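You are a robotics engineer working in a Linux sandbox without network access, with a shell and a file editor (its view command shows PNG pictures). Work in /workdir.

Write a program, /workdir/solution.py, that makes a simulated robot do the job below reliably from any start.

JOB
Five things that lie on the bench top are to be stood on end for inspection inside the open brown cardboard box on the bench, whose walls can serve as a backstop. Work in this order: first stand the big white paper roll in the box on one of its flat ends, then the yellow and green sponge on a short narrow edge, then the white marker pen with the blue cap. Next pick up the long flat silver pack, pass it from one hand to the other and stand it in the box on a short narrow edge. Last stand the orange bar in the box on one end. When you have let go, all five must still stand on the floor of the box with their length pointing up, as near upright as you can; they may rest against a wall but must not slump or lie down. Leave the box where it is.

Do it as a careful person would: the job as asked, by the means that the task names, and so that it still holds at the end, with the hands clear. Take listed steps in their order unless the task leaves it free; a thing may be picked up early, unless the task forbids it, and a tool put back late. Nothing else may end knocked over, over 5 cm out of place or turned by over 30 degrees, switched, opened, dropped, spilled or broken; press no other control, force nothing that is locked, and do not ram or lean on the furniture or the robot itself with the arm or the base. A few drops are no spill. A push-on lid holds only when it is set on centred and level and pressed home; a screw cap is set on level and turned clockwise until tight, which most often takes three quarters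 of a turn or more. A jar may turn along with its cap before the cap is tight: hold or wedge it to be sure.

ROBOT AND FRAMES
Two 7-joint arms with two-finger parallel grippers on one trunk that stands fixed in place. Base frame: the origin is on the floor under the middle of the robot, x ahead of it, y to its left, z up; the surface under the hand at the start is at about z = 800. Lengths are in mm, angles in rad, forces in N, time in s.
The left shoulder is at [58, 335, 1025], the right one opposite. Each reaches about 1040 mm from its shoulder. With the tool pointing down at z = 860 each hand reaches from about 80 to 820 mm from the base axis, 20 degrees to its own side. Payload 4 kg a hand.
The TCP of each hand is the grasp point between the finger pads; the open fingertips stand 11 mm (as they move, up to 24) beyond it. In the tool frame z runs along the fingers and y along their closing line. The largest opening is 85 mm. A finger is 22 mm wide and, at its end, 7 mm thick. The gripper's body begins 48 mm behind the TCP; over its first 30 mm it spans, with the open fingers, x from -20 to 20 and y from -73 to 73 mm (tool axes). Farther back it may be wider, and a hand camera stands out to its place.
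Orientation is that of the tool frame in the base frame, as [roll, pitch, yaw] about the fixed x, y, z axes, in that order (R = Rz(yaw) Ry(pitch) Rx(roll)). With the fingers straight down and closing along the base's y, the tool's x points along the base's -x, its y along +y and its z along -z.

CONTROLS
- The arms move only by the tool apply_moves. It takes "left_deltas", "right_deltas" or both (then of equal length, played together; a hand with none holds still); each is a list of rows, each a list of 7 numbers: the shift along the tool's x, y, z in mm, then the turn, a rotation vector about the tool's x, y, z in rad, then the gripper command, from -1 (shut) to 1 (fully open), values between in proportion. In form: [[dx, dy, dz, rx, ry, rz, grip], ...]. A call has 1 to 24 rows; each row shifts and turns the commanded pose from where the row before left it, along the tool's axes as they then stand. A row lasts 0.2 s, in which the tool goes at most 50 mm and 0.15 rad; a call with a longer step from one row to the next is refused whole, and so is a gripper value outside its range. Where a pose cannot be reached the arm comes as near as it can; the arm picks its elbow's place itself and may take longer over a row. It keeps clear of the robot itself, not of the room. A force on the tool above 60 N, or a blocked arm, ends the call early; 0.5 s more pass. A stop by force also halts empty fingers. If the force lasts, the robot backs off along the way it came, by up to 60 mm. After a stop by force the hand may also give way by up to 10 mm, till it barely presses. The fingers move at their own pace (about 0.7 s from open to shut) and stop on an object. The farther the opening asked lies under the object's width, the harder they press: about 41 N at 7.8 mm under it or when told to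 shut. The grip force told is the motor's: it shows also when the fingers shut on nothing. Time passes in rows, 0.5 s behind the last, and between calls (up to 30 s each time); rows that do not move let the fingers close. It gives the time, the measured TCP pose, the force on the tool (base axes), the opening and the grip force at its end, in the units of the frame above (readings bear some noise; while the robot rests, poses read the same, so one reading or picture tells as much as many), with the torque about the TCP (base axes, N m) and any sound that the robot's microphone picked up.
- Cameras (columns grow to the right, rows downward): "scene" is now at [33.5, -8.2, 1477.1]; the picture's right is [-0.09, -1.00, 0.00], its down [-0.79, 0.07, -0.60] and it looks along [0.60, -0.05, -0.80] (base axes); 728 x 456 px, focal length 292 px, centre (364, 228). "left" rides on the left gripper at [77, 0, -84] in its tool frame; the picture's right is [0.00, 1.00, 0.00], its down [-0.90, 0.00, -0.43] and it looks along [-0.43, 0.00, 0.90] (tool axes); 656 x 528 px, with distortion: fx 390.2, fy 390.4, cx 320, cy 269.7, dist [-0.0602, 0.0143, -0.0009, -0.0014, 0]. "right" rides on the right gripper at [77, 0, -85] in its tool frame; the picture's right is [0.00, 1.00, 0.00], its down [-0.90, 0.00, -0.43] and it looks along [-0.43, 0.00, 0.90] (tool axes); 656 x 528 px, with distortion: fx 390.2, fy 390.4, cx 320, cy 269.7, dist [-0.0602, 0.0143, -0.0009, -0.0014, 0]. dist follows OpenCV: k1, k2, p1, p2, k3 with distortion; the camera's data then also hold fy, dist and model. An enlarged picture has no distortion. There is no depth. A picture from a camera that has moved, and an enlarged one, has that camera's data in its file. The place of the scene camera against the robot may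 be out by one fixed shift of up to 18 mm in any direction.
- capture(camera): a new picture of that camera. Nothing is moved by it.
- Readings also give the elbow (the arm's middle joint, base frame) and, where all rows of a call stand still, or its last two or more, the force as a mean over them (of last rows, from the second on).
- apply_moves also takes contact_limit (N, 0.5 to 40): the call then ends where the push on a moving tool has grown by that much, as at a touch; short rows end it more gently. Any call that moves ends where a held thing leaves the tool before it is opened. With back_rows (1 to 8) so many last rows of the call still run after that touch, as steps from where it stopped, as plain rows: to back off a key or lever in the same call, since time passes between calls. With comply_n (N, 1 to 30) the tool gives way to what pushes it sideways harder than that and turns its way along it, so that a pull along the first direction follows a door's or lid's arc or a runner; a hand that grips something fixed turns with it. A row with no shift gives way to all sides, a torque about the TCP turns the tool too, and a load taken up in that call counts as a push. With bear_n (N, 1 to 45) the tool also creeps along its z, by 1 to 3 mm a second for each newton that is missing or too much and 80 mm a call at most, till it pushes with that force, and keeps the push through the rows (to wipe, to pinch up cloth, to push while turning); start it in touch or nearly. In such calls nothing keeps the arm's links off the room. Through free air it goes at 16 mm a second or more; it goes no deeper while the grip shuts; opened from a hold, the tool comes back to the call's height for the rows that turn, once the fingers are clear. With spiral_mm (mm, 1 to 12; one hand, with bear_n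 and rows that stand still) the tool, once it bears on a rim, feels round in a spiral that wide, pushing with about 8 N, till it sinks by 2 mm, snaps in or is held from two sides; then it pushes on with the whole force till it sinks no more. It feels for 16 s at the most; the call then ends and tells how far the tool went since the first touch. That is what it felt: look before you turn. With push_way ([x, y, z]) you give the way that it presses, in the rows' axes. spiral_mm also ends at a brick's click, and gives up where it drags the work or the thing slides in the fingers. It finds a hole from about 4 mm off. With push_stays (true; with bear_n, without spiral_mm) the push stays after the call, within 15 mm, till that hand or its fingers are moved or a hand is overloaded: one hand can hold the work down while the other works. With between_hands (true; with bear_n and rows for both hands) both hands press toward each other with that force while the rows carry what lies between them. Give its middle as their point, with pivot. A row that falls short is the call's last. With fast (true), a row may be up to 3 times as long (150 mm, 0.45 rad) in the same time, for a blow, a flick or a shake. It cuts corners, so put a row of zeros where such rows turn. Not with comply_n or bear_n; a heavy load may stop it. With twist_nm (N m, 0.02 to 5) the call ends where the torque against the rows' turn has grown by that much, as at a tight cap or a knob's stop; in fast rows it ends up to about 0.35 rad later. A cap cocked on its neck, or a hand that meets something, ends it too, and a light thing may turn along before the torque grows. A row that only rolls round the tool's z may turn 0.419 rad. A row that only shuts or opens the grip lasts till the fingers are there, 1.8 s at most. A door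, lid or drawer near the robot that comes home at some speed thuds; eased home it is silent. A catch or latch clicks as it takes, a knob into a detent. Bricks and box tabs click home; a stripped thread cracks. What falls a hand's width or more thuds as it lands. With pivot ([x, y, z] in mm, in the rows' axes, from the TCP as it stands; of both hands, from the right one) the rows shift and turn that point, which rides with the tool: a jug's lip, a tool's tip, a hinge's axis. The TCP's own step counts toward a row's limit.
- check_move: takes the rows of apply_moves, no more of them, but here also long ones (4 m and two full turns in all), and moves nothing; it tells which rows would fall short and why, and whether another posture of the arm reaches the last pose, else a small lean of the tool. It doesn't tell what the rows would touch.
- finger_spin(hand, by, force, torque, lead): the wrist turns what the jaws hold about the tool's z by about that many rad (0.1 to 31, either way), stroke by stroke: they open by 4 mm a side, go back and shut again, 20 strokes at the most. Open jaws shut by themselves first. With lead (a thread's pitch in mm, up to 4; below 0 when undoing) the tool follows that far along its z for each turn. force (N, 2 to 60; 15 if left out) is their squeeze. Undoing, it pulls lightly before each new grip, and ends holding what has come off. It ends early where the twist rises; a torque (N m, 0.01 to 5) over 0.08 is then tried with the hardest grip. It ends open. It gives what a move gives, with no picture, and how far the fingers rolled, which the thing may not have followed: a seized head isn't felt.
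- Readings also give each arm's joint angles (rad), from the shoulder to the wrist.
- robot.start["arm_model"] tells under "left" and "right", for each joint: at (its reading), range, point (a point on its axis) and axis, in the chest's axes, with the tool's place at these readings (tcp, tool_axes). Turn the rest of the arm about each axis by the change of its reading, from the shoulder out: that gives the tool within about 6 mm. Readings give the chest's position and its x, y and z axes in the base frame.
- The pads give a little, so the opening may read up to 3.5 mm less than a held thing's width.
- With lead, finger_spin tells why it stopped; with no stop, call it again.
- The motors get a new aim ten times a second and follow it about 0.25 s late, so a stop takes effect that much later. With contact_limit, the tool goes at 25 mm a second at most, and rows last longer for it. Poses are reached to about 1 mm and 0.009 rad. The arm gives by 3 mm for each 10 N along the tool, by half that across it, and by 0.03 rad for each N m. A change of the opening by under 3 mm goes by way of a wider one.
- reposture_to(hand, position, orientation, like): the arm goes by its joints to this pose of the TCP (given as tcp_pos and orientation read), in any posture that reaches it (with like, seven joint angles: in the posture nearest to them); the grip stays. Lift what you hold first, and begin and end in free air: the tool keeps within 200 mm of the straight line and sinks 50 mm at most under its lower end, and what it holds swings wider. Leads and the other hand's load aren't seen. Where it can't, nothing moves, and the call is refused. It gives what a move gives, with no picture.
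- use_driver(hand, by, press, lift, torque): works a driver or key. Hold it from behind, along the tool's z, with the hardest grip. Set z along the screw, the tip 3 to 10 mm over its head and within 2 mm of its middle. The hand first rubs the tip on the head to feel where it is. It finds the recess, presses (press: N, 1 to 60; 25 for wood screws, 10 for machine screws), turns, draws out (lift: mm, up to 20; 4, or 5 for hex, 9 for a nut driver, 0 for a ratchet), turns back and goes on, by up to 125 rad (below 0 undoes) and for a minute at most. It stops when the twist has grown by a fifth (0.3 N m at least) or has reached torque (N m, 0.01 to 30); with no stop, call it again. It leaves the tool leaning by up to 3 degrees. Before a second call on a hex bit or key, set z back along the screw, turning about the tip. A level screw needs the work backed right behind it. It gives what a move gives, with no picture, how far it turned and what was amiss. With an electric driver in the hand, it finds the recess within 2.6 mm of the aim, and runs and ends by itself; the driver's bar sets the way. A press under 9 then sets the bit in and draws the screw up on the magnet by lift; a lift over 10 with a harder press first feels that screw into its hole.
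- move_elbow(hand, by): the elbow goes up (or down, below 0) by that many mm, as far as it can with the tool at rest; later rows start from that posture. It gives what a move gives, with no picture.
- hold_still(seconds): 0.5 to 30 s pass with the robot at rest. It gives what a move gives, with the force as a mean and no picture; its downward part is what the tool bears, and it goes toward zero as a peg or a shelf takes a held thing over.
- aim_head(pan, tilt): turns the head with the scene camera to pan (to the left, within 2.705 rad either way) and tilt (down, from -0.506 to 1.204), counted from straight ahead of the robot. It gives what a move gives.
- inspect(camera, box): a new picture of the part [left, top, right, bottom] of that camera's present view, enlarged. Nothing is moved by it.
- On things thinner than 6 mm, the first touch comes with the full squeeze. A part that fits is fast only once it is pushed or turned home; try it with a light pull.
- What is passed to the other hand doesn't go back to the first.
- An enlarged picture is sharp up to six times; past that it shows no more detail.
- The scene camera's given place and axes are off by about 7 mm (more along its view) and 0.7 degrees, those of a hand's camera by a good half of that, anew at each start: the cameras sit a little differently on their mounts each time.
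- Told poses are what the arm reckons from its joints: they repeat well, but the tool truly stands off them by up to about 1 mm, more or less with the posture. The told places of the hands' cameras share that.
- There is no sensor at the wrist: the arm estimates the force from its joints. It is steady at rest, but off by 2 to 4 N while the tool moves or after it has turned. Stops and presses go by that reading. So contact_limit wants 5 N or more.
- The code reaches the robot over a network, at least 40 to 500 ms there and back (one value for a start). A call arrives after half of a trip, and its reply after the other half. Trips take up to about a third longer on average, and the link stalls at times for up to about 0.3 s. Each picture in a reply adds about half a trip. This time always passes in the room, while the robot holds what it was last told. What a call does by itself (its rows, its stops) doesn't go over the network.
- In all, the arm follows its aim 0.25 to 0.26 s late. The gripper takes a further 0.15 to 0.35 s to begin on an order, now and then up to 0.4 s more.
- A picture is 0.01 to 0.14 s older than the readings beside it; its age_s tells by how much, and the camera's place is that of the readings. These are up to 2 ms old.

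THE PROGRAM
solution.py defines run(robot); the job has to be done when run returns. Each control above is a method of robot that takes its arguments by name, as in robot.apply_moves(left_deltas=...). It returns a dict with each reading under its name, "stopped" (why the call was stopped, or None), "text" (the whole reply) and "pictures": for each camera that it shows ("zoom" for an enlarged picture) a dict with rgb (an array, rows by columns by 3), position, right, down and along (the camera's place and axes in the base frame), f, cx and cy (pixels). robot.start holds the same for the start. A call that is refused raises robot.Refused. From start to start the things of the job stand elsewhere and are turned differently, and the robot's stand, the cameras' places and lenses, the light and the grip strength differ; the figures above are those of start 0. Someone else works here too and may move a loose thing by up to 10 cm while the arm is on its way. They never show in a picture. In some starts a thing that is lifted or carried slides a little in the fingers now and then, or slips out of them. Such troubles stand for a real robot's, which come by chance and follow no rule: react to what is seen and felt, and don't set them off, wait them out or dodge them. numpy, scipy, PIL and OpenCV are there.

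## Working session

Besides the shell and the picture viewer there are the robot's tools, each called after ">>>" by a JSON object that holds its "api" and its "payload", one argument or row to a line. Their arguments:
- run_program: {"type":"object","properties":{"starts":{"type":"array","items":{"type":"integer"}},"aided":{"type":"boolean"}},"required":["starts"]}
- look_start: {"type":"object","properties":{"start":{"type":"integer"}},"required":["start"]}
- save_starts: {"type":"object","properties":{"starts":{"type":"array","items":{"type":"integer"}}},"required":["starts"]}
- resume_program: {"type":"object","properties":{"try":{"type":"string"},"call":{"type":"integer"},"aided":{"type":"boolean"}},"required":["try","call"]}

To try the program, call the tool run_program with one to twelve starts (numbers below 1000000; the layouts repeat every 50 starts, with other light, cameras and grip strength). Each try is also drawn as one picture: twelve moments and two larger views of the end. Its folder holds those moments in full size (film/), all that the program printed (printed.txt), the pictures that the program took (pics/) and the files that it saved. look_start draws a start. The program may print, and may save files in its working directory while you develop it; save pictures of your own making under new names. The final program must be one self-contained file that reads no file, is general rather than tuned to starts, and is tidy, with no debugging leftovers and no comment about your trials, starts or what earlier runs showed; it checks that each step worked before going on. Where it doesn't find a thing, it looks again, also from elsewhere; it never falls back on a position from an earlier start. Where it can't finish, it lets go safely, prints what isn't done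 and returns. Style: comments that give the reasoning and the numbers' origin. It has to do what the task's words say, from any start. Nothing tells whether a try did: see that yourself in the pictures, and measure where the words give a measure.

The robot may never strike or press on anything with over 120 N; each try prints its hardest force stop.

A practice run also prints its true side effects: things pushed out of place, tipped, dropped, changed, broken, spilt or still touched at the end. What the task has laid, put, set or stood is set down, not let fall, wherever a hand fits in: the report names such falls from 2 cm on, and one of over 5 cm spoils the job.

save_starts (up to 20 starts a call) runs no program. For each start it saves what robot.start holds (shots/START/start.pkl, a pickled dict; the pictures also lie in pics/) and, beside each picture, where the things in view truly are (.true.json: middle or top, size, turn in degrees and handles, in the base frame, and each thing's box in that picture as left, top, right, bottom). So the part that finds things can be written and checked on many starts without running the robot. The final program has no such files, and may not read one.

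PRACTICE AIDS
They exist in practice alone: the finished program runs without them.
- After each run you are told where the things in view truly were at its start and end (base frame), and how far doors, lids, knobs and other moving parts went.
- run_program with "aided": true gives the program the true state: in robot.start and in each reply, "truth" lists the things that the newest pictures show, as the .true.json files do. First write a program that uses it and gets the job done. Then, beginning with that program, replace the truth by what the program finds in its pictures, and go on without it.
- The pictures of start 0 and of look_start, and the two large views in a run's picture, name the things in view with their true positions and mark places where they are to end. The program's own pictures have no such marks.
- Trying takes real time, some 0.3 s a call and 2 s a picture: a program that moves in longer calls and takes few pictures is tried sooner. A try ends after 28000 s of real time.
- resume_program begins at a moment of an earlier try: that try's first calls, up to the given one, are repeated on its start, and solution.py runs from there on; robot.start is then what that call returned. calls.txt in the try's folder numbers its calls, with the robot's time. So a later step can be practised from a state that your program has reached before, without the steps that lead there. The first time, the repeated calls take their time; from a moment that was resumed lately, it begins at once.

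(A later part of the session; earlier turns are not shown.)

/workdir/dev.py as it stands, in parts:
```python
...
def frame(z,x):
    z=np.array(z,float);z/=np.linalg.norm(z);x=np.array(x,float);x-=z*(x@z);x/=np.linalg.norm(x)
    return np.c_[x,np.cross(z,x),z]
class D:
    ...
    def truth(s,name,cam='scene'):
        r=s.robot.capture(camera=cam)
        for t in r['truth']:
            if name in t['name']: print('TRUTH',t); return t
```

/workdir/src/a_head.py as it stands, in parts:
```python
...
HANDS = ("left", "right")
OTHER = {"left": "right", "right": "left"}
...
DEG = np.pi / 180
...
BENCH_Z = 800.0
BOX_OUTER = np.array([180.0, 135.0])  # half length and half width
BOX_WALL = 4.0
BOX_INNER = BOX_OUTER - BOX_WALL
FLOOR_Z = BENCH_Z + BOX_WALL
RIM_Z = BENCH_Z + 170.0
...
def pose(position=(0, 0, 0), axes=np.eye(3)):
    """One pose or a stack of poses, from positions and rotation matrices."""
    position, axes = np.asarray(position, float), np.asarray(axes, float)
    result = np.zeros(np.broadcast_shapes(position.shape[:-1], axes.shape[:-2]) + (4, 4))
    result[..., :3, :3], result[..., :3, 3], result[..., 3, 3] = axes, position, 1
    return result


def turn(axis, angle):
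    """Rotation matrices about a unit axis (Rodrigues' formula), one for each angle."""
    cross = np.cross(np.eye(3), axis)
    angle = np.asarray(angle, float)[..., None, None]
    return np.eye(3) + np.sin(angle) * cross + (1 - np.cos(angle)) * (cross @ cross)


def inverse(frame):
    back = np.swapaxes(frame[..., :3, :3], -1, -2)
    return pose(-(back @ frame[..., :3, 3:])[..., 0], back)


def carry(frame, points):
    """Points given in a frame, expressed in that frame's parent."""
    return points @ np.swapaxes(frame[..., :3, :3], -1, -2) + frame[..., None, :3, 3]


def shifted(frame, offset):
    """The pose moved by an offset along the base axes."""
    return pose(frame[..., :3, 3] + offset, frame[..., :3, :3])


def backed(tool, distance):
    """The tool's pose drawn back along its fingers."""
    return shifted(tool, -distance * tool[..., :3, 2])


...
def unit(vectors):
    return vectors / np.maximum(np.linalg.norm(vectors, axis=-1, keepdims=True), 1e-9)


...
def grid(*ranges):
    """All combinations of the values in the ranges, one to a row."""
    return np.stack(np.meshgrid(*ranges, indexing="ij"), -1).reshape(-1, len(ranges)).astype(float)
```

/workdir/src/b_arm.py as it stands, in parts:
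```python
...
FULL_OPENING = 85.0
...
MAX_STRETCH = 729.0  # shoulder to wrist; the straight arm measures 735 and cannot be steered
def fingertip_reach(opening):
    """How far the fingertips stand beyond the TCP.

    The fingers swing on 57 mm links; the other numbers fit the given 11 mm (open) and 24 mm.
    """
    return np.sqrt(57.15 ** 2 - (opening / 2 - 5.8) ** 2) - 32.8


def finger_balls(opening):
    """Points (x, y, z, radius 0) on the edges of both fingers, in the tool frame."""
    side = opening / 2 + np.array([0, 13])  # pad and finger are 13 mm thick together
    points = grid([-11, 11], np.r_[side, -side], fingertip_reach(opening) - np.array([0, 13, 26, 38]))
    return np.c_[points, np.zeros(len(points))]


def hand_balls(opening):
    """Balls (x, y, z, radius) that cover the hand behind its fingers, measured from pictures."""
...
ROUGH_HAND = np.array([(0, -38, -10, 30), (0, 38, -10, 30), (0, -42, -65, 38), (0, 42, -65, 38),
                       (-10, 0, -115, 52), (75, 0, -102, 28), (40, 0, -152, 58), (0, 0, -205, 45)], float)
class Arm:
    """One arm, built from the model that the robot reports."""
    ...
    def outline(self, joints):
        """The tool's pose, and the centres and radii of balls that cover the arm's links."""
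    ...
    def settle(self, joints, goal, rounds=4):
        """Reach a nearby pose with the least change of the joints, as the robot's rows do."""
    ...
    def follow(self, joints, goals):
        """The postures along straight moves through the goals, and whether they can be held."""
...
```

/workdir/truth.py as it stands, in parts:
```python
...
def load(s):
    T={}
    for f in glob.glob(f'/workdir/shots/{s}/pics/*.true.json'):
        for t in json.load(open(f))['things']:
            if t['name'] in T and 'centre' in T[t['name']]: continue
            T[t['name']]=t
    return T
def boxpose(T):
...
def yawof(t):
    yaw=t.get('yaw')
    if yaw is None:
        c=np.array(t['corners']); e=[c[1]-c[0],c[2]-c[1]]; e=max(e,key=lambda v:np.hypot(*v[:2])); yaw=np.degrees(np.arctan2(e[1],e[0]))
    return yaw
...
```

View /workdir/v/m.png

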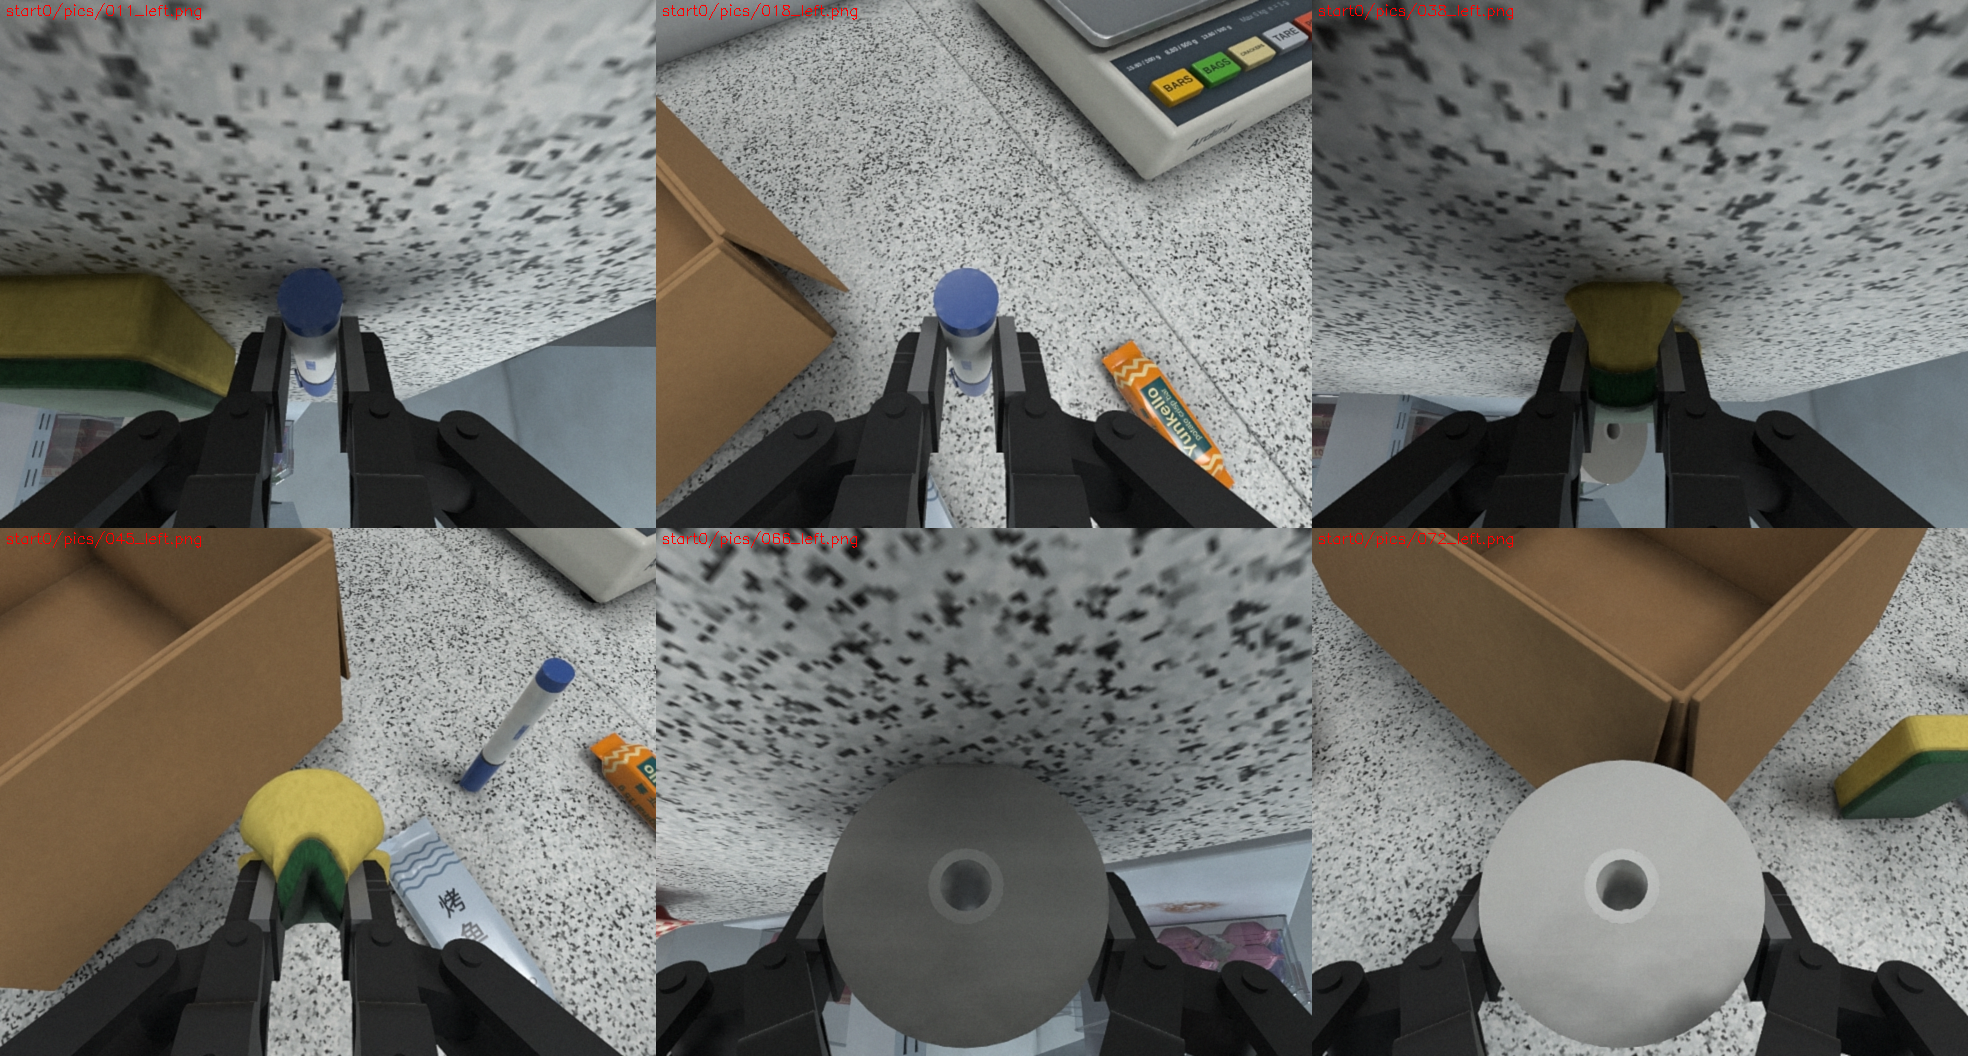

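```bash
cd /workdir; cat > src/c_things.py <<'E'
# ------------------------------------------------------------------------------------------
# The things and the ways to grip them
# ------------------------------------------------------------------------------------------

@dataclass(frozen=True)
class Kind:
    """A thing of the job.  Its own frame has x through its thickness, y across, z lengthwise."""
    name: str
    size: tuple
    ends: tuple  # (1 or -1: which end of z is to be the top, height of the grip over the middle)
    is_round: bool = False
    is_soft: bool = False
    seam: float = 0.0  # length over which a wrapper runs out into its thin crimped end

    @property
    def half(self):
        return np.array(self.size) / 2

    @property
    def girth(self):
        """Radius of the floor space that it takes when it stands."""
        return self.half[1] if self.is_round else np.hypot(*self.half[:2])

    def balls(self):
        """Points (x, y, z, radius 0) on its outline."""
        x, y, z = self.half
        if self.is_round:
            ring = y * turn(Z, np.arange(8) * 45 * DEG)[:, :2, 0]
        else:
            ring = grid([-x, x], [-y, 0, y])
        points = [(*point, height) for height in np.linspace(self.seam - z, z - self.seam, 6) for point in ring]
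        points += [(0, side, end) for side in (-y, 0, y) for end in (-z, z) if self.seam]
        return np.c_[points, np.zeros(len(points))]


# Gripping high up keeps the hand near the carton's rim.  The pen (cap at -z) stands on either
# end, but is always held by its barrel, because the clip on the cap would cock it.
ROLL = Kind("paper roll", (66, 66, 80), ((1, 14), (-1, 14)), is_round=True)
SPONGE = Kind("sponge", (32, 60, 90), ((1, 18), (-1, 18)), is_soft=True)
PEN = Kind("marker pen", (18, 18, 135), ((1, 32), (-1, 2)), is_round=True)
PACK = Kind("silver pack", (20, 49, 166), ((1, 40), (-1, 40)), seam=20)
BAR = Kind("orange bar", (28, 30, 125), ((1, 20), (-1, 20)), seam=24)
ORDER = (ROLL, SPONGE, PEN, PACK, BAR)

SLANTS = np.array([40, 50, 60, 68]) * DEG  # of the hand from the vertical as it stands a thing up
PAD_MIDDLE = 12.0  # the part of the pad that bears lies this far behind the fingertip
TIP_GAP = 3.0  # between the fingertips and the surface that the gripped thing lies against
HALF_TURN = pose(axes=turn(X, np.pi))


def upright(top):
    """The thing's own frame within a frame whose z points to the end that is to be the top."""
    return np.eye(4) if top > 0 else HALF_TURN


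def side_grip(size, slant, height):
    """The tool's pose in a thing's frame.

    The fingers close across y.  They come from the side of +x, at `slant` from the z axis, with
    the camera toward +z, and go as deep as they can without passing the thing's far face.
    """
    sin, cos = np.sin(slant), np.cos(slant)
    corner = PAD_MIDDLE * sin + 11 * abs(cos)
    pad = pose([max(0, corner + TIP_GAP - size[0] / 2), 0, height], np.c_[[-cos, 0, sin], Y, [-sin, 0, -cos]])
    return backed(pad, fingertip_reach(size[1]) - PAD_MIDDLE)


def free_opening(width):
    """An opening that leaves room for a few mm of error on each side of a thing."""
    return min(FULL_OPENING, width + 26)


def release_opening(width):
    return min(FULL_OPENING, width + 16)


# A hand's shape for collision checks: balls in the tool frame, and for each the distance by
# which it may come nearer than the rest to the bench and the carton.
Shape = namedtuple("Shape", "centres radii slack")


def hand_shape(openings, kind=None, in_hand=None):
    """The hand at the given openings, with the thing that it holds, if any.

    Fingertips are meant to work close to a surface, and a held thing is meant to touch it.
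    """
    parts = [(hand_balls(opening), 0) for opening in openings]
    parts += [(finger_balls(opening), 8) for opening in openings]
    if kind:
        balls = kind.balls()
        parts.append((np.c_[carry(in_hand, balls[:, :3]), balls[:, 3]], 12))
    balls = np.unique(np.concatenate([np.c_[part, np.full(len(part), slack)] for part, slack in parts]), axis=0)
    return Shape(balls[:, :3], balls[:, 3], balls[:, 4])


E
cat > src/d_room.py <<'E'
# ------------------------------------------------------------------------------------------
# The room: what there is to keep clear of
# ------------------------------------------------------------------------------------------

CLOSE_GAP = 7.0  # least clearance in slow, straight moves
TRAVEL_GAP = 25.0  # least clearance on the way from one place to the next


def block_distance(excess):
    """Signed distance from a block, given by how much each coordinate exceeds its extent."""
    return np.linalg.norm(np.maximum(excess, 0), axis=-1) + np.minimum(excess.max(-1), 0)


def ball_gap(centres, radii, other_centres, other_radii):
    """Least gap between two sets of balls; either set may be a stack of sets."""
    squares = ((centres ** 2).sum(-1)[..., :, None] + (other_centres ** 2).sum(-1)[..., None, :]
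               - 2 * centres @ np.swapaxes(other_centres, -1, -2))
    return (np.sqrt(np.maximum(squares, 0)) - radii[:, None] - other_radii).min((-1, -2))


@dataclass
class Room:
    arms: dict
    joints: dict
    corner: np.ndarray = None  # the bench top's front left corner
    box: np.ndarray = None  # the carton's pose; its origin is on the bench, x along its length
    things: dict = field(default_factory=dict)  # the poses of the things that no hand holds

    def copy(self, without=None):
        things = {kind: where for kind, where in self.things.items() if kind is not without}
        return Room(self.arms, dict(self.joints), self.corner, self.box, things)

    def in_box(self, point):
        return (abs(carry(inverse(self.box), point[None])[0, :2]) < BOX_OUTER).all()

    def box_distance(self, points):
        """Distance from the bench top and from the carton's floor, walls and flaps."""
        local = carry(inverse(self.box), points)
        outside = np.maximum(abs(local[..., 0]) - BOX_INNER[0], abs(local[..., 1]) - BOX_INNER[1])
        above = points[..., 2] - RIM_Z
        flap = BOX_WALL + 5 - 0.21 * np.clip(above, -135, 0)  # the flaps hang out at 12 degrees
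        walls = block_distance(np.stack([np.maximum(-outside, outside - flap), above], -1))
        return np.minimum(walls, points[..., 2] - np.where(outside < 0, FLOOR_Z, BENCH_Z))

    def furniture_distance(self, points):
        """Distance from the fittings around the work area, which are fixed to the bench."""
        x, y = np.moveaxis(points[..., :2] - self.corner, -1, 0)
        z = points[..., 2]
        shelf = block_distance(np.stack([-x, 50 - y], -1))
        scale = block_distance(np.stack([340 - x, y + 925, z - 935], -1))
        display = block_distance(np.stack([640 - x, y + 950, z - 1250], -1))
        snack = block_distance(np.stack([abs(x - 530) - 72, abs(y + 140) - 55, z - 845], -1))
        outside_box = (abs(carry(inverse(self.box), points)[..., :2]) > BOX_OUTER).any(-1)
        low = np.where(outside_box, np.minimum(scale, snack), np.inf)
        return np.minimum.reduce([shelf, display, low, 830 - x])

    def thing_distance(self, points):
        distance = np.full(points.shape[:-1], np.inf)
        for kind, where in self.things.items():
            local = abs(carry(inverse(where), points))
            if kind.is_round:
                excess = np.stack([np.hypot(local[..., 0], local[..., 1]), local[..., 2]], -1) - kind.half[1:]
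            else:
                excess = local - kind.half
            distance = np.minimum(distance, block_distance(excess))
        return distance

    def hand_gap(self, tools, shape):
        """Clearance of a hand from its surroundings, for each pose of the tool."""
        points = carry(tools, shape.centres)
        distance = np.minimum.reduce([self.box_distance(points) + shape.slack,
                                      self.furniture_distance(points), self.thing_distance(points)])
        return (distance - shape.radii).min(-1)

    def arm_balls(self, hand, joints):
        tool, centres, radii = self.arms[hand].outline(joints)
        return np.concatenate([centres, carry(tool, ROUGH_HAND[:, :3])], -2), np.r_[radii, ROUGH_HAND[:, 3]]

    def link_gap(self, hand, joints):
        """Clearance of an arm's links from the room, and of the whole arm from the robot's body."""
        centres, radii = self.arm_balls(hand, joints)
        count = len(radii) - len(ROUGH_HAND)
        links = centres[..., :count, :]
        room = np.minimum(self.box_distance(links), self.furniture_distance(links)) - radii[:count]
        head = block_distance(np.stack([np.hypot(centres[..., 0] + 20, centres[..., 1]) - 100,
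                                        centres[..., 2] - 1560], -1)) - radii
        base = self.arms[hand].shoulder - np.outer([0, 90, 180, 270], Z)
        return np.minimum.reduce([
            room.min(-1), head.min(-1),
            ball_gap(centres[..., count - 2:, :], radii[count - 2:], links[..., :4, :], radii[:4]),
            ball_gap(centres[..., count - 2:, :], radii[count - 2:], base, np.full(4, 60.0))])

    def gap(self, hand, joints, shape, beside=None):
        """Clearance of an arm in each posture from everything, the other arm included.

        `beside` is the other hand's shape, for the finer check that hands close together need.
        """
        tools = self.arms[hand].tool(joints)
        other = OTHER[hand]
        mine, theirs = self.arm_balls(hand, joints), self.arm_balls(other, self.joints[other])
        if beside is None:
            apart = np.minimum(ball_gap(*mine, *theirs) - 15,
                               ball_gap(carry(tools, shape.centres[::3]), shape.radii[::3], *theirs))
        else:
            links = -len(ROUGH_HAND)
            their_hand = carry(self.arms[other].tool(self.joints[other]), beside.centres)
            apart = np.minimum.reduce([
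                ball_gap(mine[0][..., :links, :], mine[1][:links], *theirs),
                ball_gap(*mine, theirs[0][:links], theirs[1][:links]),
                ball_gap(carry(tools, shape.centres), shape.radii, their_hand, beside.radii)])
        return np.minimum.reduce([self.hand_gap(tools, shape), self.link_gap(hand, joints), apart])


# ------------------------------------------------------------------------------------------
# Planning moves
# ------------------------------------------------------------------------------------------

SWIVELS = np.linspace(-1.2, 1.2, 13)


def posture_for(room, hand, tools, shape, beside=None):
    """The best posture at the first pose from which straight moves pass through the others.

    Returns (cost, joints at the first pose, joints at the last), or None if there is none.
    """
    arm = room.arms[hand]
    joints, fine = arm.postures(np.array(tools), SWIVELS)
    joints = joints[0][fine[0]]
    if not fine.any(1).all():
        return None
    joints = joints[room.link_gap(hand, joints) > CLOSE_GAP]
    if not len(joints):
        return None
    paths, fine = arm.follow(arm.settle(joints, tools[0]), tools[1:])
    paths = paths[fine]
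    if not len(paths):
        return None
    # Best is a short way there, with the joints well inside their range and the elbow up.
    room_left = np.minimum(paths - arm.low, arm.high - paths).min((1, 2))
    link_gap = room.link_gap(hand, paths).min(1)
    costs = (0.5 * abs(paths[:, 0] - room.joints[hand]).max(1) + 0.4 * abs(paths[:, 0, 2])
             + 4 * np.maximum(0, 0.2 - room_left) + np.maximum(0, 45 - link_gap) / 15)
    for best in np.argsort(costs)[:5]:
        gap = room.gap(hand, paths[best], shape, beside).min()
        if gap >= CLOSE_GAP:
            return costs[best] + max(0, 16 - gap) / 8, paths[best, 0], paths[best, -1]
    return None


def route(room, hand, goal, shape, beside=None):
    """Postures that lead to the goal on straight lines in joint space, or None.

    Where the direct line is not free, two trees of postures are grown toward each other.
    """
    arm, start = room.arms[hand], room.joints[hand]
    end_gaps = room.gap(hand, np.array([start, goal]), shape, beside)
    end_places = arm.tool(np.array([start, goal]))[:, :3, 3]
    # A carried thing stays over the bench, where it can be found again should it fall.
    is_carrying = shape.slack.max() > 10
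    limits = (min(room.corner[0] + 40, end_places[:, 0].min() - 5),
              max(room.corner[1] - 40, end_places[:, 1].max() + 5))

    def is_free(first, second):
        count = int(abs(second - first).sum() / 0.06) + 2
        postures = np.linspace(first, second, count)
        for part in (postures[2::5], postures):
            places = arm.tool(part)[:, :3, 3]
            if is_carrying and ((places[:, 0] < limits[0]) | (places[:, 1] > limits[1])).any():
                return False
            away = abs(part[:, None] - [start, goal]).max(-1)  # the ends may be tighter than the way
            needed = np.minimum(TRAVEL_GAP, (end_gaps - 2 + 40 * away).min(-1))
            if (room.gap(hand, part, shape, beside) < needed).any():
                return False
        return True

    if is_free(start, goal):
        return [goal]
    random = np.random.default_rng(0)
    trees = [[[start]], [[goal]]]  # each branch is the list of postures from the tree's root
    for attempt in range(500):
        spread = 0.25 + attempt / 250
        aim = np.clip(start + random.random() * (goal - start) + random.normal(0, spread, 7), arm.low, arm.high)
        if room.gap(hand, aim, shape, beside) < TRAVEL_GAP:
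            continue
        grown = []
        for tree in trees:
            branch = min(tree, key=lambda branch: abs(branch[-1] - aim).max() + 0.2 * len(branch))
            if is_free(branch[-1], aim):
                tree.append(branch + [aim])
                grown.append(tree[-1])
        if len(grown) == 2:
            path = grown[0] + grown[1][-2::-1]
            break
    else:
        return None
    for _ in range(3):  # pull the corners in as far as the room allows
        for i in range(len(path) - 2, 0, -1):
            if is_free(path[i - 1], path[i + 1]):
                del path[i]
                continue
            for joint in range(7):
                trial = path[i].copy()
                trial[joint] += 0.5 * ((path[i - 1][joint] + path[i + 1][joint]) / 2 - trial[joint])
                if is_free(path[i - 1], trial) and is_free(trial, path[i + 1]):
                    path[i] = trial
    return path[1:]


E
cat > src/e_plan.py <<'E'
# ------------------------------------------------------------------------------------------
# Planning grips and places
# ------------------------------------------------------------------------------------------

HOVER = 130.0  # how far from a thing the hand waits and looks before it goes in
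LEAN = 3.0 * DEG  # pack and bar are let go at this lean, a little short of the wall
LEAN_GAP = 3.0

# A way to pick a thing up.  `grip` is the tool's pose in the thing's frame, `width` the thing's
# size between the pads, `hover` the offset from the gripping pose to the waiting pose.
Pick = namedtuple("Pick", "cost hand grip width hover joints")

# A place in the carton.  `stand` is the upright thing's pose in the carton's frame and `grip`
# the tool's pose in that; the way in starts `setback` nearer to the robot than straight above.
Spot = namedtuple("Spot", "hand slant height grip stand setback")


def facings(kind, where):
    """Turns of the thing's frame about its length which leave its shape as it is.

    A round thing is taken with x as far up as can be, or from all sides if it stands.
    """
    if not kind.is_round:
        return pose(axes=turn(Z, [0, np.pi]))
    if abs(where[2, 2]) > 0.9:
        return pose(axes=turn(Z, np.arange(12) * 30 * DEG))
    return pose(axes=turn(Z, [np.arctan2(where[2, 1], where[2, 0])]))


def standing_grips(kind, where, slant, height):
    """The grips on a thing as it lies that suit a given slant and height of the standing hand."""
    grips = [facing @ upright(top) @ side_grip(kind.size, slant, height)
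             for top, end_height in kind.ends if end_height == height
             for facing in facings(kind, upright(top) if False else where)]
    return [grip for grip in grips if (where @ grip)[2, 2] < -0.3]


def plan_pick(room, hand, kind, where, grips, width=None):
    """The best of the grips that the hand can take on a thing, or None."""
    room, width = room.copy(without=kind), width or kind.size[1]
    picks = []
    for grip in grips:
        tool = where @ grip
        shape = hand_shape([free_opening(width), width], kind, inverse(grip))
        if room.arms[hand].stretch(tool) > MAX_STRETCH or room.hand_gap(tool, shape) < CLOSE_GAP:
            continue
        for steepness in (0.25, 1.5):  # in along the fingers shows the thing best; steeper needs less room
            hover = HOVER * unit(steepness * Z - tool[:3, 2])
            if room.in_box(where[:3, 3]):
                hover *= max(1, (RIM_Z + 30 - FLOOR_Z) / hover[2])
            found = posture_for(room, hand, [shifted(tool, hover), tool], shape)
            if found:
                picks.append(Pick(found[0] + steepness / 3, hand, grip, width, hover, found[1]))
                break
    return min(picks, key=lambda pick: pick.cost, default=None)


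def way_in(tools, setback):
    """For poses at which a thing is let go: the pose over the rim and the one halfway in.

    Moving along the fingers keeps the hand's distance from the near wall's rim.
    """
    halfway = backed(tools, 60)
    rise = RIM_Z + TRAVEL_GAP - FLOOR_Z - (halfway - tools)[..., 2:3, 3]
    return shifted(halfway, rise * Z - setback * unit(tools[..., :3, 2] * [1, 1, 0])), halfway


def way_samples(tools, setback):
    entry, halfway = way_in(tools, setback)
    return np.stack([tools, (tools + halfway) / 2, halfway]
                    + [halfway + share * (entry - halfway) for share in (0.15, 0.3, 0.5, 0.75, 1)], -3)


def stands(kind, box, shoulder):
    """Upright poses for a thing all over the carton, in the carton's frame; x faces the hand."""
    thickness, width, length = kind.size
    if kind.seam:
        # It rests on its seam and will touch the wall where its body is still at full thickness.
        foot = (length - kind.seam) * np.sin(LEAN) + thickness / 2 + LEAN_GAP
        poses = []
        for quarter in range(4):
            depth, span = BOX_INNER[quarter % 2], BOX_INNER[1 - quarter % 2] - width / 2 - 15
            feet = grid([foot - depth], np.arange(-span, span, 10), [BOX_WALL])
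            poses.append(pose(axes=turn(Z, quarter * np.pi / 2)) @ pose(feet, turn(Y, -LEAN)) @ pose(Z * length / 2))
        return np.concatenate(poses)
    span = BOX_INNER - kind.girth - 12
    x, y, swing = grid(np.linspace(-span[0], span[0], 15), np.linspace(-span[1], span[1], 11),
                       np.arange(-60, 61, 15) * DEG).T
    shoulder = carry(inverse(box), shoulder[None])[0]
    return pose(np.c_[x, y, np.full_like(x, BOX_WALL + length / 2)],
                turn(Z, np.arctan2(shoulder[1] - y, shoulder[0] - x) + swing))


def spot_shape(kind, spot_grip):
    width = kind.size[1]
    return hand_shape([width, release_opening(width)], kind, inverse(spot_grip))


def reachable_spots(room, kind, hand, slant, height, grip):
    """All places where a hand with this grip can stand the thing, each with a cost."""
    arm, shape = room.arms[hand], spot_shape(kind, grip)
    poses = stands(kind, room.box, arm.shoulder)
    tools = room.box @ poses @ grip
    near = arm.stretch(tools) < MAX_STRETCH - 3
    poses, tools = poses[near], tools[near]
    for thinning in (7, 1):  # a quick look at a few of the balls spares most of the work
        gaps = room.hand_gap(tools, Shape(*(part[::thinning] for part in shape)))
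        poses, tools = poses[gaps > CLOSE_GAP + 2], tools[gaps > CLOSE_GAP + 2]
    spots, costs = [], []
    for setback in (0, 60):
        if not len(tools):
            break
        way = way_samples(tools, setback)
        gaps = room.hand_gap(way[:, ::2], shape).min(1)
        link_gaps = np.inf
        for end in (way[:, 0], way[:, -1]):
            joints, fine = arm.postures(end, SWIVELS[2::4])
            link_gaps = np.minimum(link_gaps, np.where(fine, room.link_gap(hand, joints), -1))
        gaps = np.minimum(gaps, link_gaps.max(1))
        stretch = arm.stretch(way).max(1)
        good = (gaps > CLOSE_GAP + 2) & (stretch < MAX_STRETCH - 3)
        spots += [Spot(hand, slant, height, grip, stand, setback) for stand in poses[good]]
        costs += list((np.maximum(0, 20 - gaps) / 5 + np.maximum(0, stretch - 700) / 15)[good])
        poses, tools = poses[~good], tools[~good]
    return spots, costs


def plan_layout(room, options):
    """One place for each thing such that no hand comes near a thing that stands already.

    `options` maps the things, in their order, to (spots, costs).  The last thing has the least
    choice, so the search runs backward, keeping the best partial layouts.
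    """
    beam = [(0.0, {}, np.zeros((0, 4)))]  # cost, chosen spots, balls swept by the later hands
    for kind in reversed(options):
        spots, costs = options[kind]
        if not spots:
            return None
        places, index = np.unique(np.round([spot.stand[:2, 3] for spot in spots]), axis=0, return_inverse=True)
        cells = np.unique(np.round(places / 35), axis=0, return_inverse=True)[1].ravel()[index.ravel()]
        extended = []
        for cost, chosen, swept in beam:
            gaps = standing_gaps(kind, places, swept)
            # The pen falls at the lightest touch, so it gets the most room.
            crowding = np.maximum(0, (40 if kind is PEN else 28) - gaps) ** 2 / 150
            totals = cost + costs + np.where(gaps > CLOSE_GAP + 2, crowding, np.inf)[index.ravel()]
            ranked = np.argsort(totals)
            best_in_cell = ranked[np.sort(np.unique(cells[ranked], return_index=True)[1])]
            extended += [(totals[i], chosen, swept, spots[i])
                         for i in best_in_cell[:6 if chosen else 40] if np.isfinite(totals[i])]
        extended.sort(key=lambda entry: entry[0])
        beam = [(cost, {kind: spot, **chosen}, np.r_[swept, sweep(kind, spot)])
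                for cost, chosen, swept, spot in extended[:60]]
    return (beam[0][1], beam[0][0]) if beam else None


def sweep(kind, spot):
    """Balls (in the carton's frame) that hand and thing pass through below the rim."""
    shape = spot_shape(kind, spot.grip)
    centres = carry(way_samples(spot.stand @ spot.grip, spot.setback), shape.centres)
    balls = np.c_[centres.reshape(-1, 3), np.tile(shape.radii, len(centres))]
    return balls[balls[:, 2] - balls[:, 3] < RIM_Z - BENCH_Z + 20]


def standing_gaps(kind, places, balls):
    """Clearance from the balls of a thing that stands at each of the places."""
    above = balls[:, 2] - BOX_WALL - kind.size[2]
    balls, above = balls[above - balls[:, 3] < 40], above[above - balls[:, 3] < 40]
    beside = np.hypot(places[:, :1] - balls[:, 0], places[:, 1:] - balls[:, 1]) - kind.girth
    return (np.hypot(np.maximum(beside, 0), np.maximum(above, 0)) - balls[:, 3]).min(1, initial=np.inf)


E
cat src/a_head.py src/b_arm.py src/c_things.py src/d_room.py src/e_plan.py > lib0.py
cat > t3.py <<'E'
import pickle,sys,time
from lib0 import *
import truth
NAMES={ROLL:'till roll',SPONGE:'sponge',PEN:'marker pen',PACK:'dried fish pack',BAR:'crisp bar'}
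def mkroom(s):
    d=pickle.load(open(f'shots/{s}/start.pkl','rb')); T=truth.load(s); b=truth.boxpose(T)
    arms={h:Arm(d,h) for h in HANDS}
    park=np.array([0,-.45,0,2.1,0,1.49,0])
    room=Room(arms,{h:park for h in HANDS})
    room.box=pose([*b[0],800],turn(Z,b[1]*DEG))
    off=np.array(T['dried fish pack']['centre'][:2])-[470,-150]
    room.corner=np.array([320,490])+off
    for k,n in NAMES.items():
        t=T[n]; y=truth.yawof(t)+(90 if k in(PACK,BAR) else 180); a=turn(Z,y*DEG)@X
        c=np.array(t['centre'],float)
        if k is BAR: c[0]-=15
        room.things[k]=pose(c,np.c_[Z,np.cross(a,Z),a])
    return room
if __name__=='__main__':
  for s in map(int,sys.argv[1:]) if len(sys.argv)>1 else range(50):
    room=mkroom(s); t0=time.time(); opts={}; direct={}
    empty=room.copy(); empty.things={}
    later=room.copy()
    for k in ORDER:
        S,C=[],[]
        for h in HANDS:
            for height in {e[1] for e in k.ends}:
                for sl in SLANTS:
                    sp,c=reachable_spots(empty,k,h,sl,height,side_grip(k.size,sl,height))
                    if not sp: continue
                    p=k is PACK or plan_pick(later,h,k,room.things[k],standing_grips(k,room.things[k],sl,height))
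                    direct[k,h,sl,height]=bool(p)
                    S+=sp;C+=[x+(0 if p else 2) for x in c]
        opts[k]=(S,np.array(C)); later=later.copy(without=k)
    t1=time.time(); L=plan_layout(room,opts)
    print(s,f'{t1-t0:.1f} {time.time()-t1:.1f}',[len(opts[k][0]) for k in ORDER], L and round(L[1],1), L and ' '.join(f"{sp.hand[0]}{sp.slant/DEG:.0f}{'' if direct[k,sp.hand,sp.slant,sp.height] else '*'}({sp.stand[0,3]:.0f},{sp.stand[1,3]:.0f})" for k,sp in L[0].items()),flush=True)
E
OMP_NUM_THREADS=1 timeout 570 python3 t3.py
```

```text
0 6.2 0.8 [759, 929, 2136, 74, 72] 10.2 r50(37,69) r40*(-37,34) r60(155,66) l50(-94,-115) r60(157,-39)
1 4.0 0.5 [515, 600, 1355, 32, 33] 9.8 r40(-56,86) r50(37,-85) r40(-66,-110) r60(160,-49) r68(157,31)
2 3.1 0.6 [265, 319, 965, 59, 34] 10.6 l60(131,-17) l50(56,-34) r50(-133,66) r68(84,115) r60(-26,112)
3 1.8 0.3 [40, 76, 363, 38, 20] 17.1 l50(19,17) r50(-111,68) r40(-133,0) r68(-36,115) r60(94,112)
4 5.2 0.8 [566, 673, 1768, 117, 98] 12.2 r50*(-75,-86) l50(0,-51) r40(-133,-22) l60(86,-115) r68*(157,41)
5 4.8 0.8 [549, 662, 1699, 118, 94] 8.4 r50(131,34) r50(56,51) r60(-111,-110) l60(86,-115) r60(-14,-112)
6 4.9 0.6 [652, 810, 1887, 44, 42] 8.0 l50(19,-69) r50(-56,85) r50(133,-66) l68(-84,-115) r60(157,41)
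7 2.9 0.5 [242, 292, 840, 50, 31] 14.6 r40*(-37,-17) r60(130,-85) r68*(155,22) r68(36,-115) r60(-94,-112)
8 3.0 0.7 [364, 454, 1040, 50, 45] 10.2 r50*(94,-69) r50(37,34) r50(0,-110) r68(160,21) r60(-94,-112)
9 1.2 0.2 [49, 72, 300, 22, 8] 23.7 r50(19,-52) r40*(-19,0) r60*(-22,-110) l68(86,-115) r60*(-94,-112)
10 2.5 0.1 [244, 336, 852, 10, 11] 18.1 l40*(-37,69) l50(37,-68) l50(-44,-110) l68(160,-49) l68*(157,41)
11 0.9 0.1 [37, 58, 243, 20, 9] 25.1 r40*(-37,-17) r50(111,-34) r40*(89,22) r68(26,-115) r60*(-94,-112)
12 1.8 0.0 [121, 158, 484, 19, 11] None None
13 2.2 0.0 [229, 304, 735, 8, 10] None None
14 3.0 0.6 [305, 362, 1059, 55, 34] 14.7 r40*(0,52) l50(111,-68) r50(22,-66) r68(160,41) r60(-94,-112)
15 4.1 0.6 [480, 561, 1378, 84, 68] 9.8 l50(0,-52) r50(130,0) r40(0,22) r50(86,-115) r50(-94,-112)
16 0.9 0.0 [27, 40, 176, 9, 3] None None
17 3.4 0.7 [471, 540, 1388, 103, 84] 10.4 r60(131,-52) r50*(37,51) r60(-133,-88) r60(160,41) r60(-24,-112)
18 3.1 0.5 [356, 447, 1161, 29, 21] 10.1 r50(75,69) l50(19,-68) r50(111,0) r68(4,115) r60(-96,112)
19 4.9 0.7 [631, 755, 1824, 112, 83] 9.0 l60(131,17) r60(-130,68) r40(-111,-22) l60(-36,115) r60(64,112)
20 1.6 0.3 [83, 127, 421, 24, 9] 19.6 r50*(0,-69) r60*(130,0) r40*(22,22) l68(86,-115) r60(-94,-112)
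21 6.2 0.9 [800, 966, 2243, 103, 90] 8.0 r50(-131,17) l60(130,-51) l50(44,-88) r50(84,115) r60(-36,112)
22 1.5 0.0 [112, 140, 431, 4, 3] None None
23 6.8 0.9 [889, 1039, 2519, 143, 117] 8.0 l60(-131,-69) l50(-37,-51) l40(-111,22) l50(56,-115) r60(157,41)
24 1.6 0.0 [63, 98, 364, 7, 3] None None
25 7.3 1.0 [839, 959, 2357, 137, 111] 8.1 l50(131,52) r60(-130,-17) l60(133,-44) l40(-96,115) r60(24,112)
26 5.9 1.1 [566, 663, 1673, 110, 99] 8.9 r40(-112,17) r60(130,-34) r60(133,88) r40(-96,115) r60(14,112)
27 1.9 0.3 [62, 96, 423, 35, 17] 19.6 l40(37,-17) l50(-93,-68) l40(-111,0) l68(-24,-115) l60*(96,-112)
28 4.5 0.7 [454, 532, 1422, 80, 56] 9.8 r60(131,0) r50(37,34) l60(-133,-110) l60(56,-115) r60(-44,-112)
29 5.1 1.2 [416, 528, 1310, 43, 32] 10.3 r50(131,0) l50(56,-17) l40(-22,-88) r68(54,115) r60(-96,112)
30 4.1 0.2 [282, 349, 841, 12, 16] 16.7 l50(37,-86) l50(-19,-34) l50*(-66,-110) l68(160,-39) l68*(157,41)
31 1.4 0.1 [54, 68, 265, 16, 7] None None
32 1.5 0.2 [41, 64, 255, 21, 10] None None
33 3.8 0.9 [361, 413, 1059, 67, 54] 9.7 r40(-112,-17) r60(130,-85) r50(155,0) r60(46,-115) r60(-44,-112)
34 2.3 0.7 [103, 161, 548, 38, 20] 14.1 l40*(0,0) r50(93,85) r40(133,0) r68(14,115) r60(-86,112)
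35 8.7 1.4 [704, 854, 2001, 83, 82] 8.0 r50(-94,86) l50(-19,-85) r60(133,88) r60(-6,115) r60(157,-19)
36 10.9 1.8 [803, 956, 2249, 141, 117] 8.0 r50(94,-86) r50(0,-68) l68(-155,0) r40(-94,-115) r68(157,41)
37 11.1 1.7 [797, 952, 2352, 151, 137] 10.0 l50(112,0) r50(19,17) l60(-66,110) r40(94,115) r40*(-157,-21)
38 4.0 0.7 [288, 340, 827, 58, 40] 13.0 r40*(37,17) r50(-111,85) r40(-111,0) r60(-16,115) r60(94,112)
39 6.1 1.1 [472, 541, 1409, 85, 74] 12.9 r50*(37,86) l50(0,17) r50(133,66) r50(-56,115) r60(157,-39)
40 6.3 1.0 [554, 643, 1452, 33, 35] 11.7 l50*(-37,-86) l60(130,68) l60(44,88) l68(160,-29) r60(-86,112)
41 6.2 0.8 [369, 432, 1224, 70, 48] 11.9 l50(-94,86) l40*(0,-17) r40(-111,22) r60(-6,115) r60(94,112)
42 9.1 0.9 [630, 752, 1836, 111, 86] 9.1 l50(-75,-86) r50(111,-85) l40(-133,0) l60(16,-115) r68(157,51)
43 5.7 0.8 [405, 480, 1301, 60, 42] 9.4 r50(112,86) l50(37,-34) r50(155,0) r68(34,115) r60(-76,112)
44 1.6 0.3 [17, 40, 242, 20, 7] None None
45 6.8 0.9 [705, 828, 2004, 121, 98] 12.0 r40*(131,17) r50(56,17) r50(-133,-22) l60(86,-115) r40*(-24,-112)
46 5.0 0.5 [568, 627, 1397, 31, 45] 12.5 r50*(-19,86) r50(37,-85) r50(-44,-66) r50(160,-49) r60*(157,41)
47 4.3 0.6 [315, 366, 1018, 59, 40] 10.4 l50(19,17) r50(-130,51) r40(-111,-22) r60(-46,115) r60(94,112)
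48 8.3 1.1 [998, 1182, 2792, 128, 126] 10.0 r50*(75,86) r50(0,51) l40(-89,-110) r60(-86,115) r68(157,-39)
49 2.5 0.5 [134, 175, 631, 42, 26] 15.9 r40(37,17) r50*(-111,51) r50(-133,-22) r68(-26,115) r60(94,112)
```

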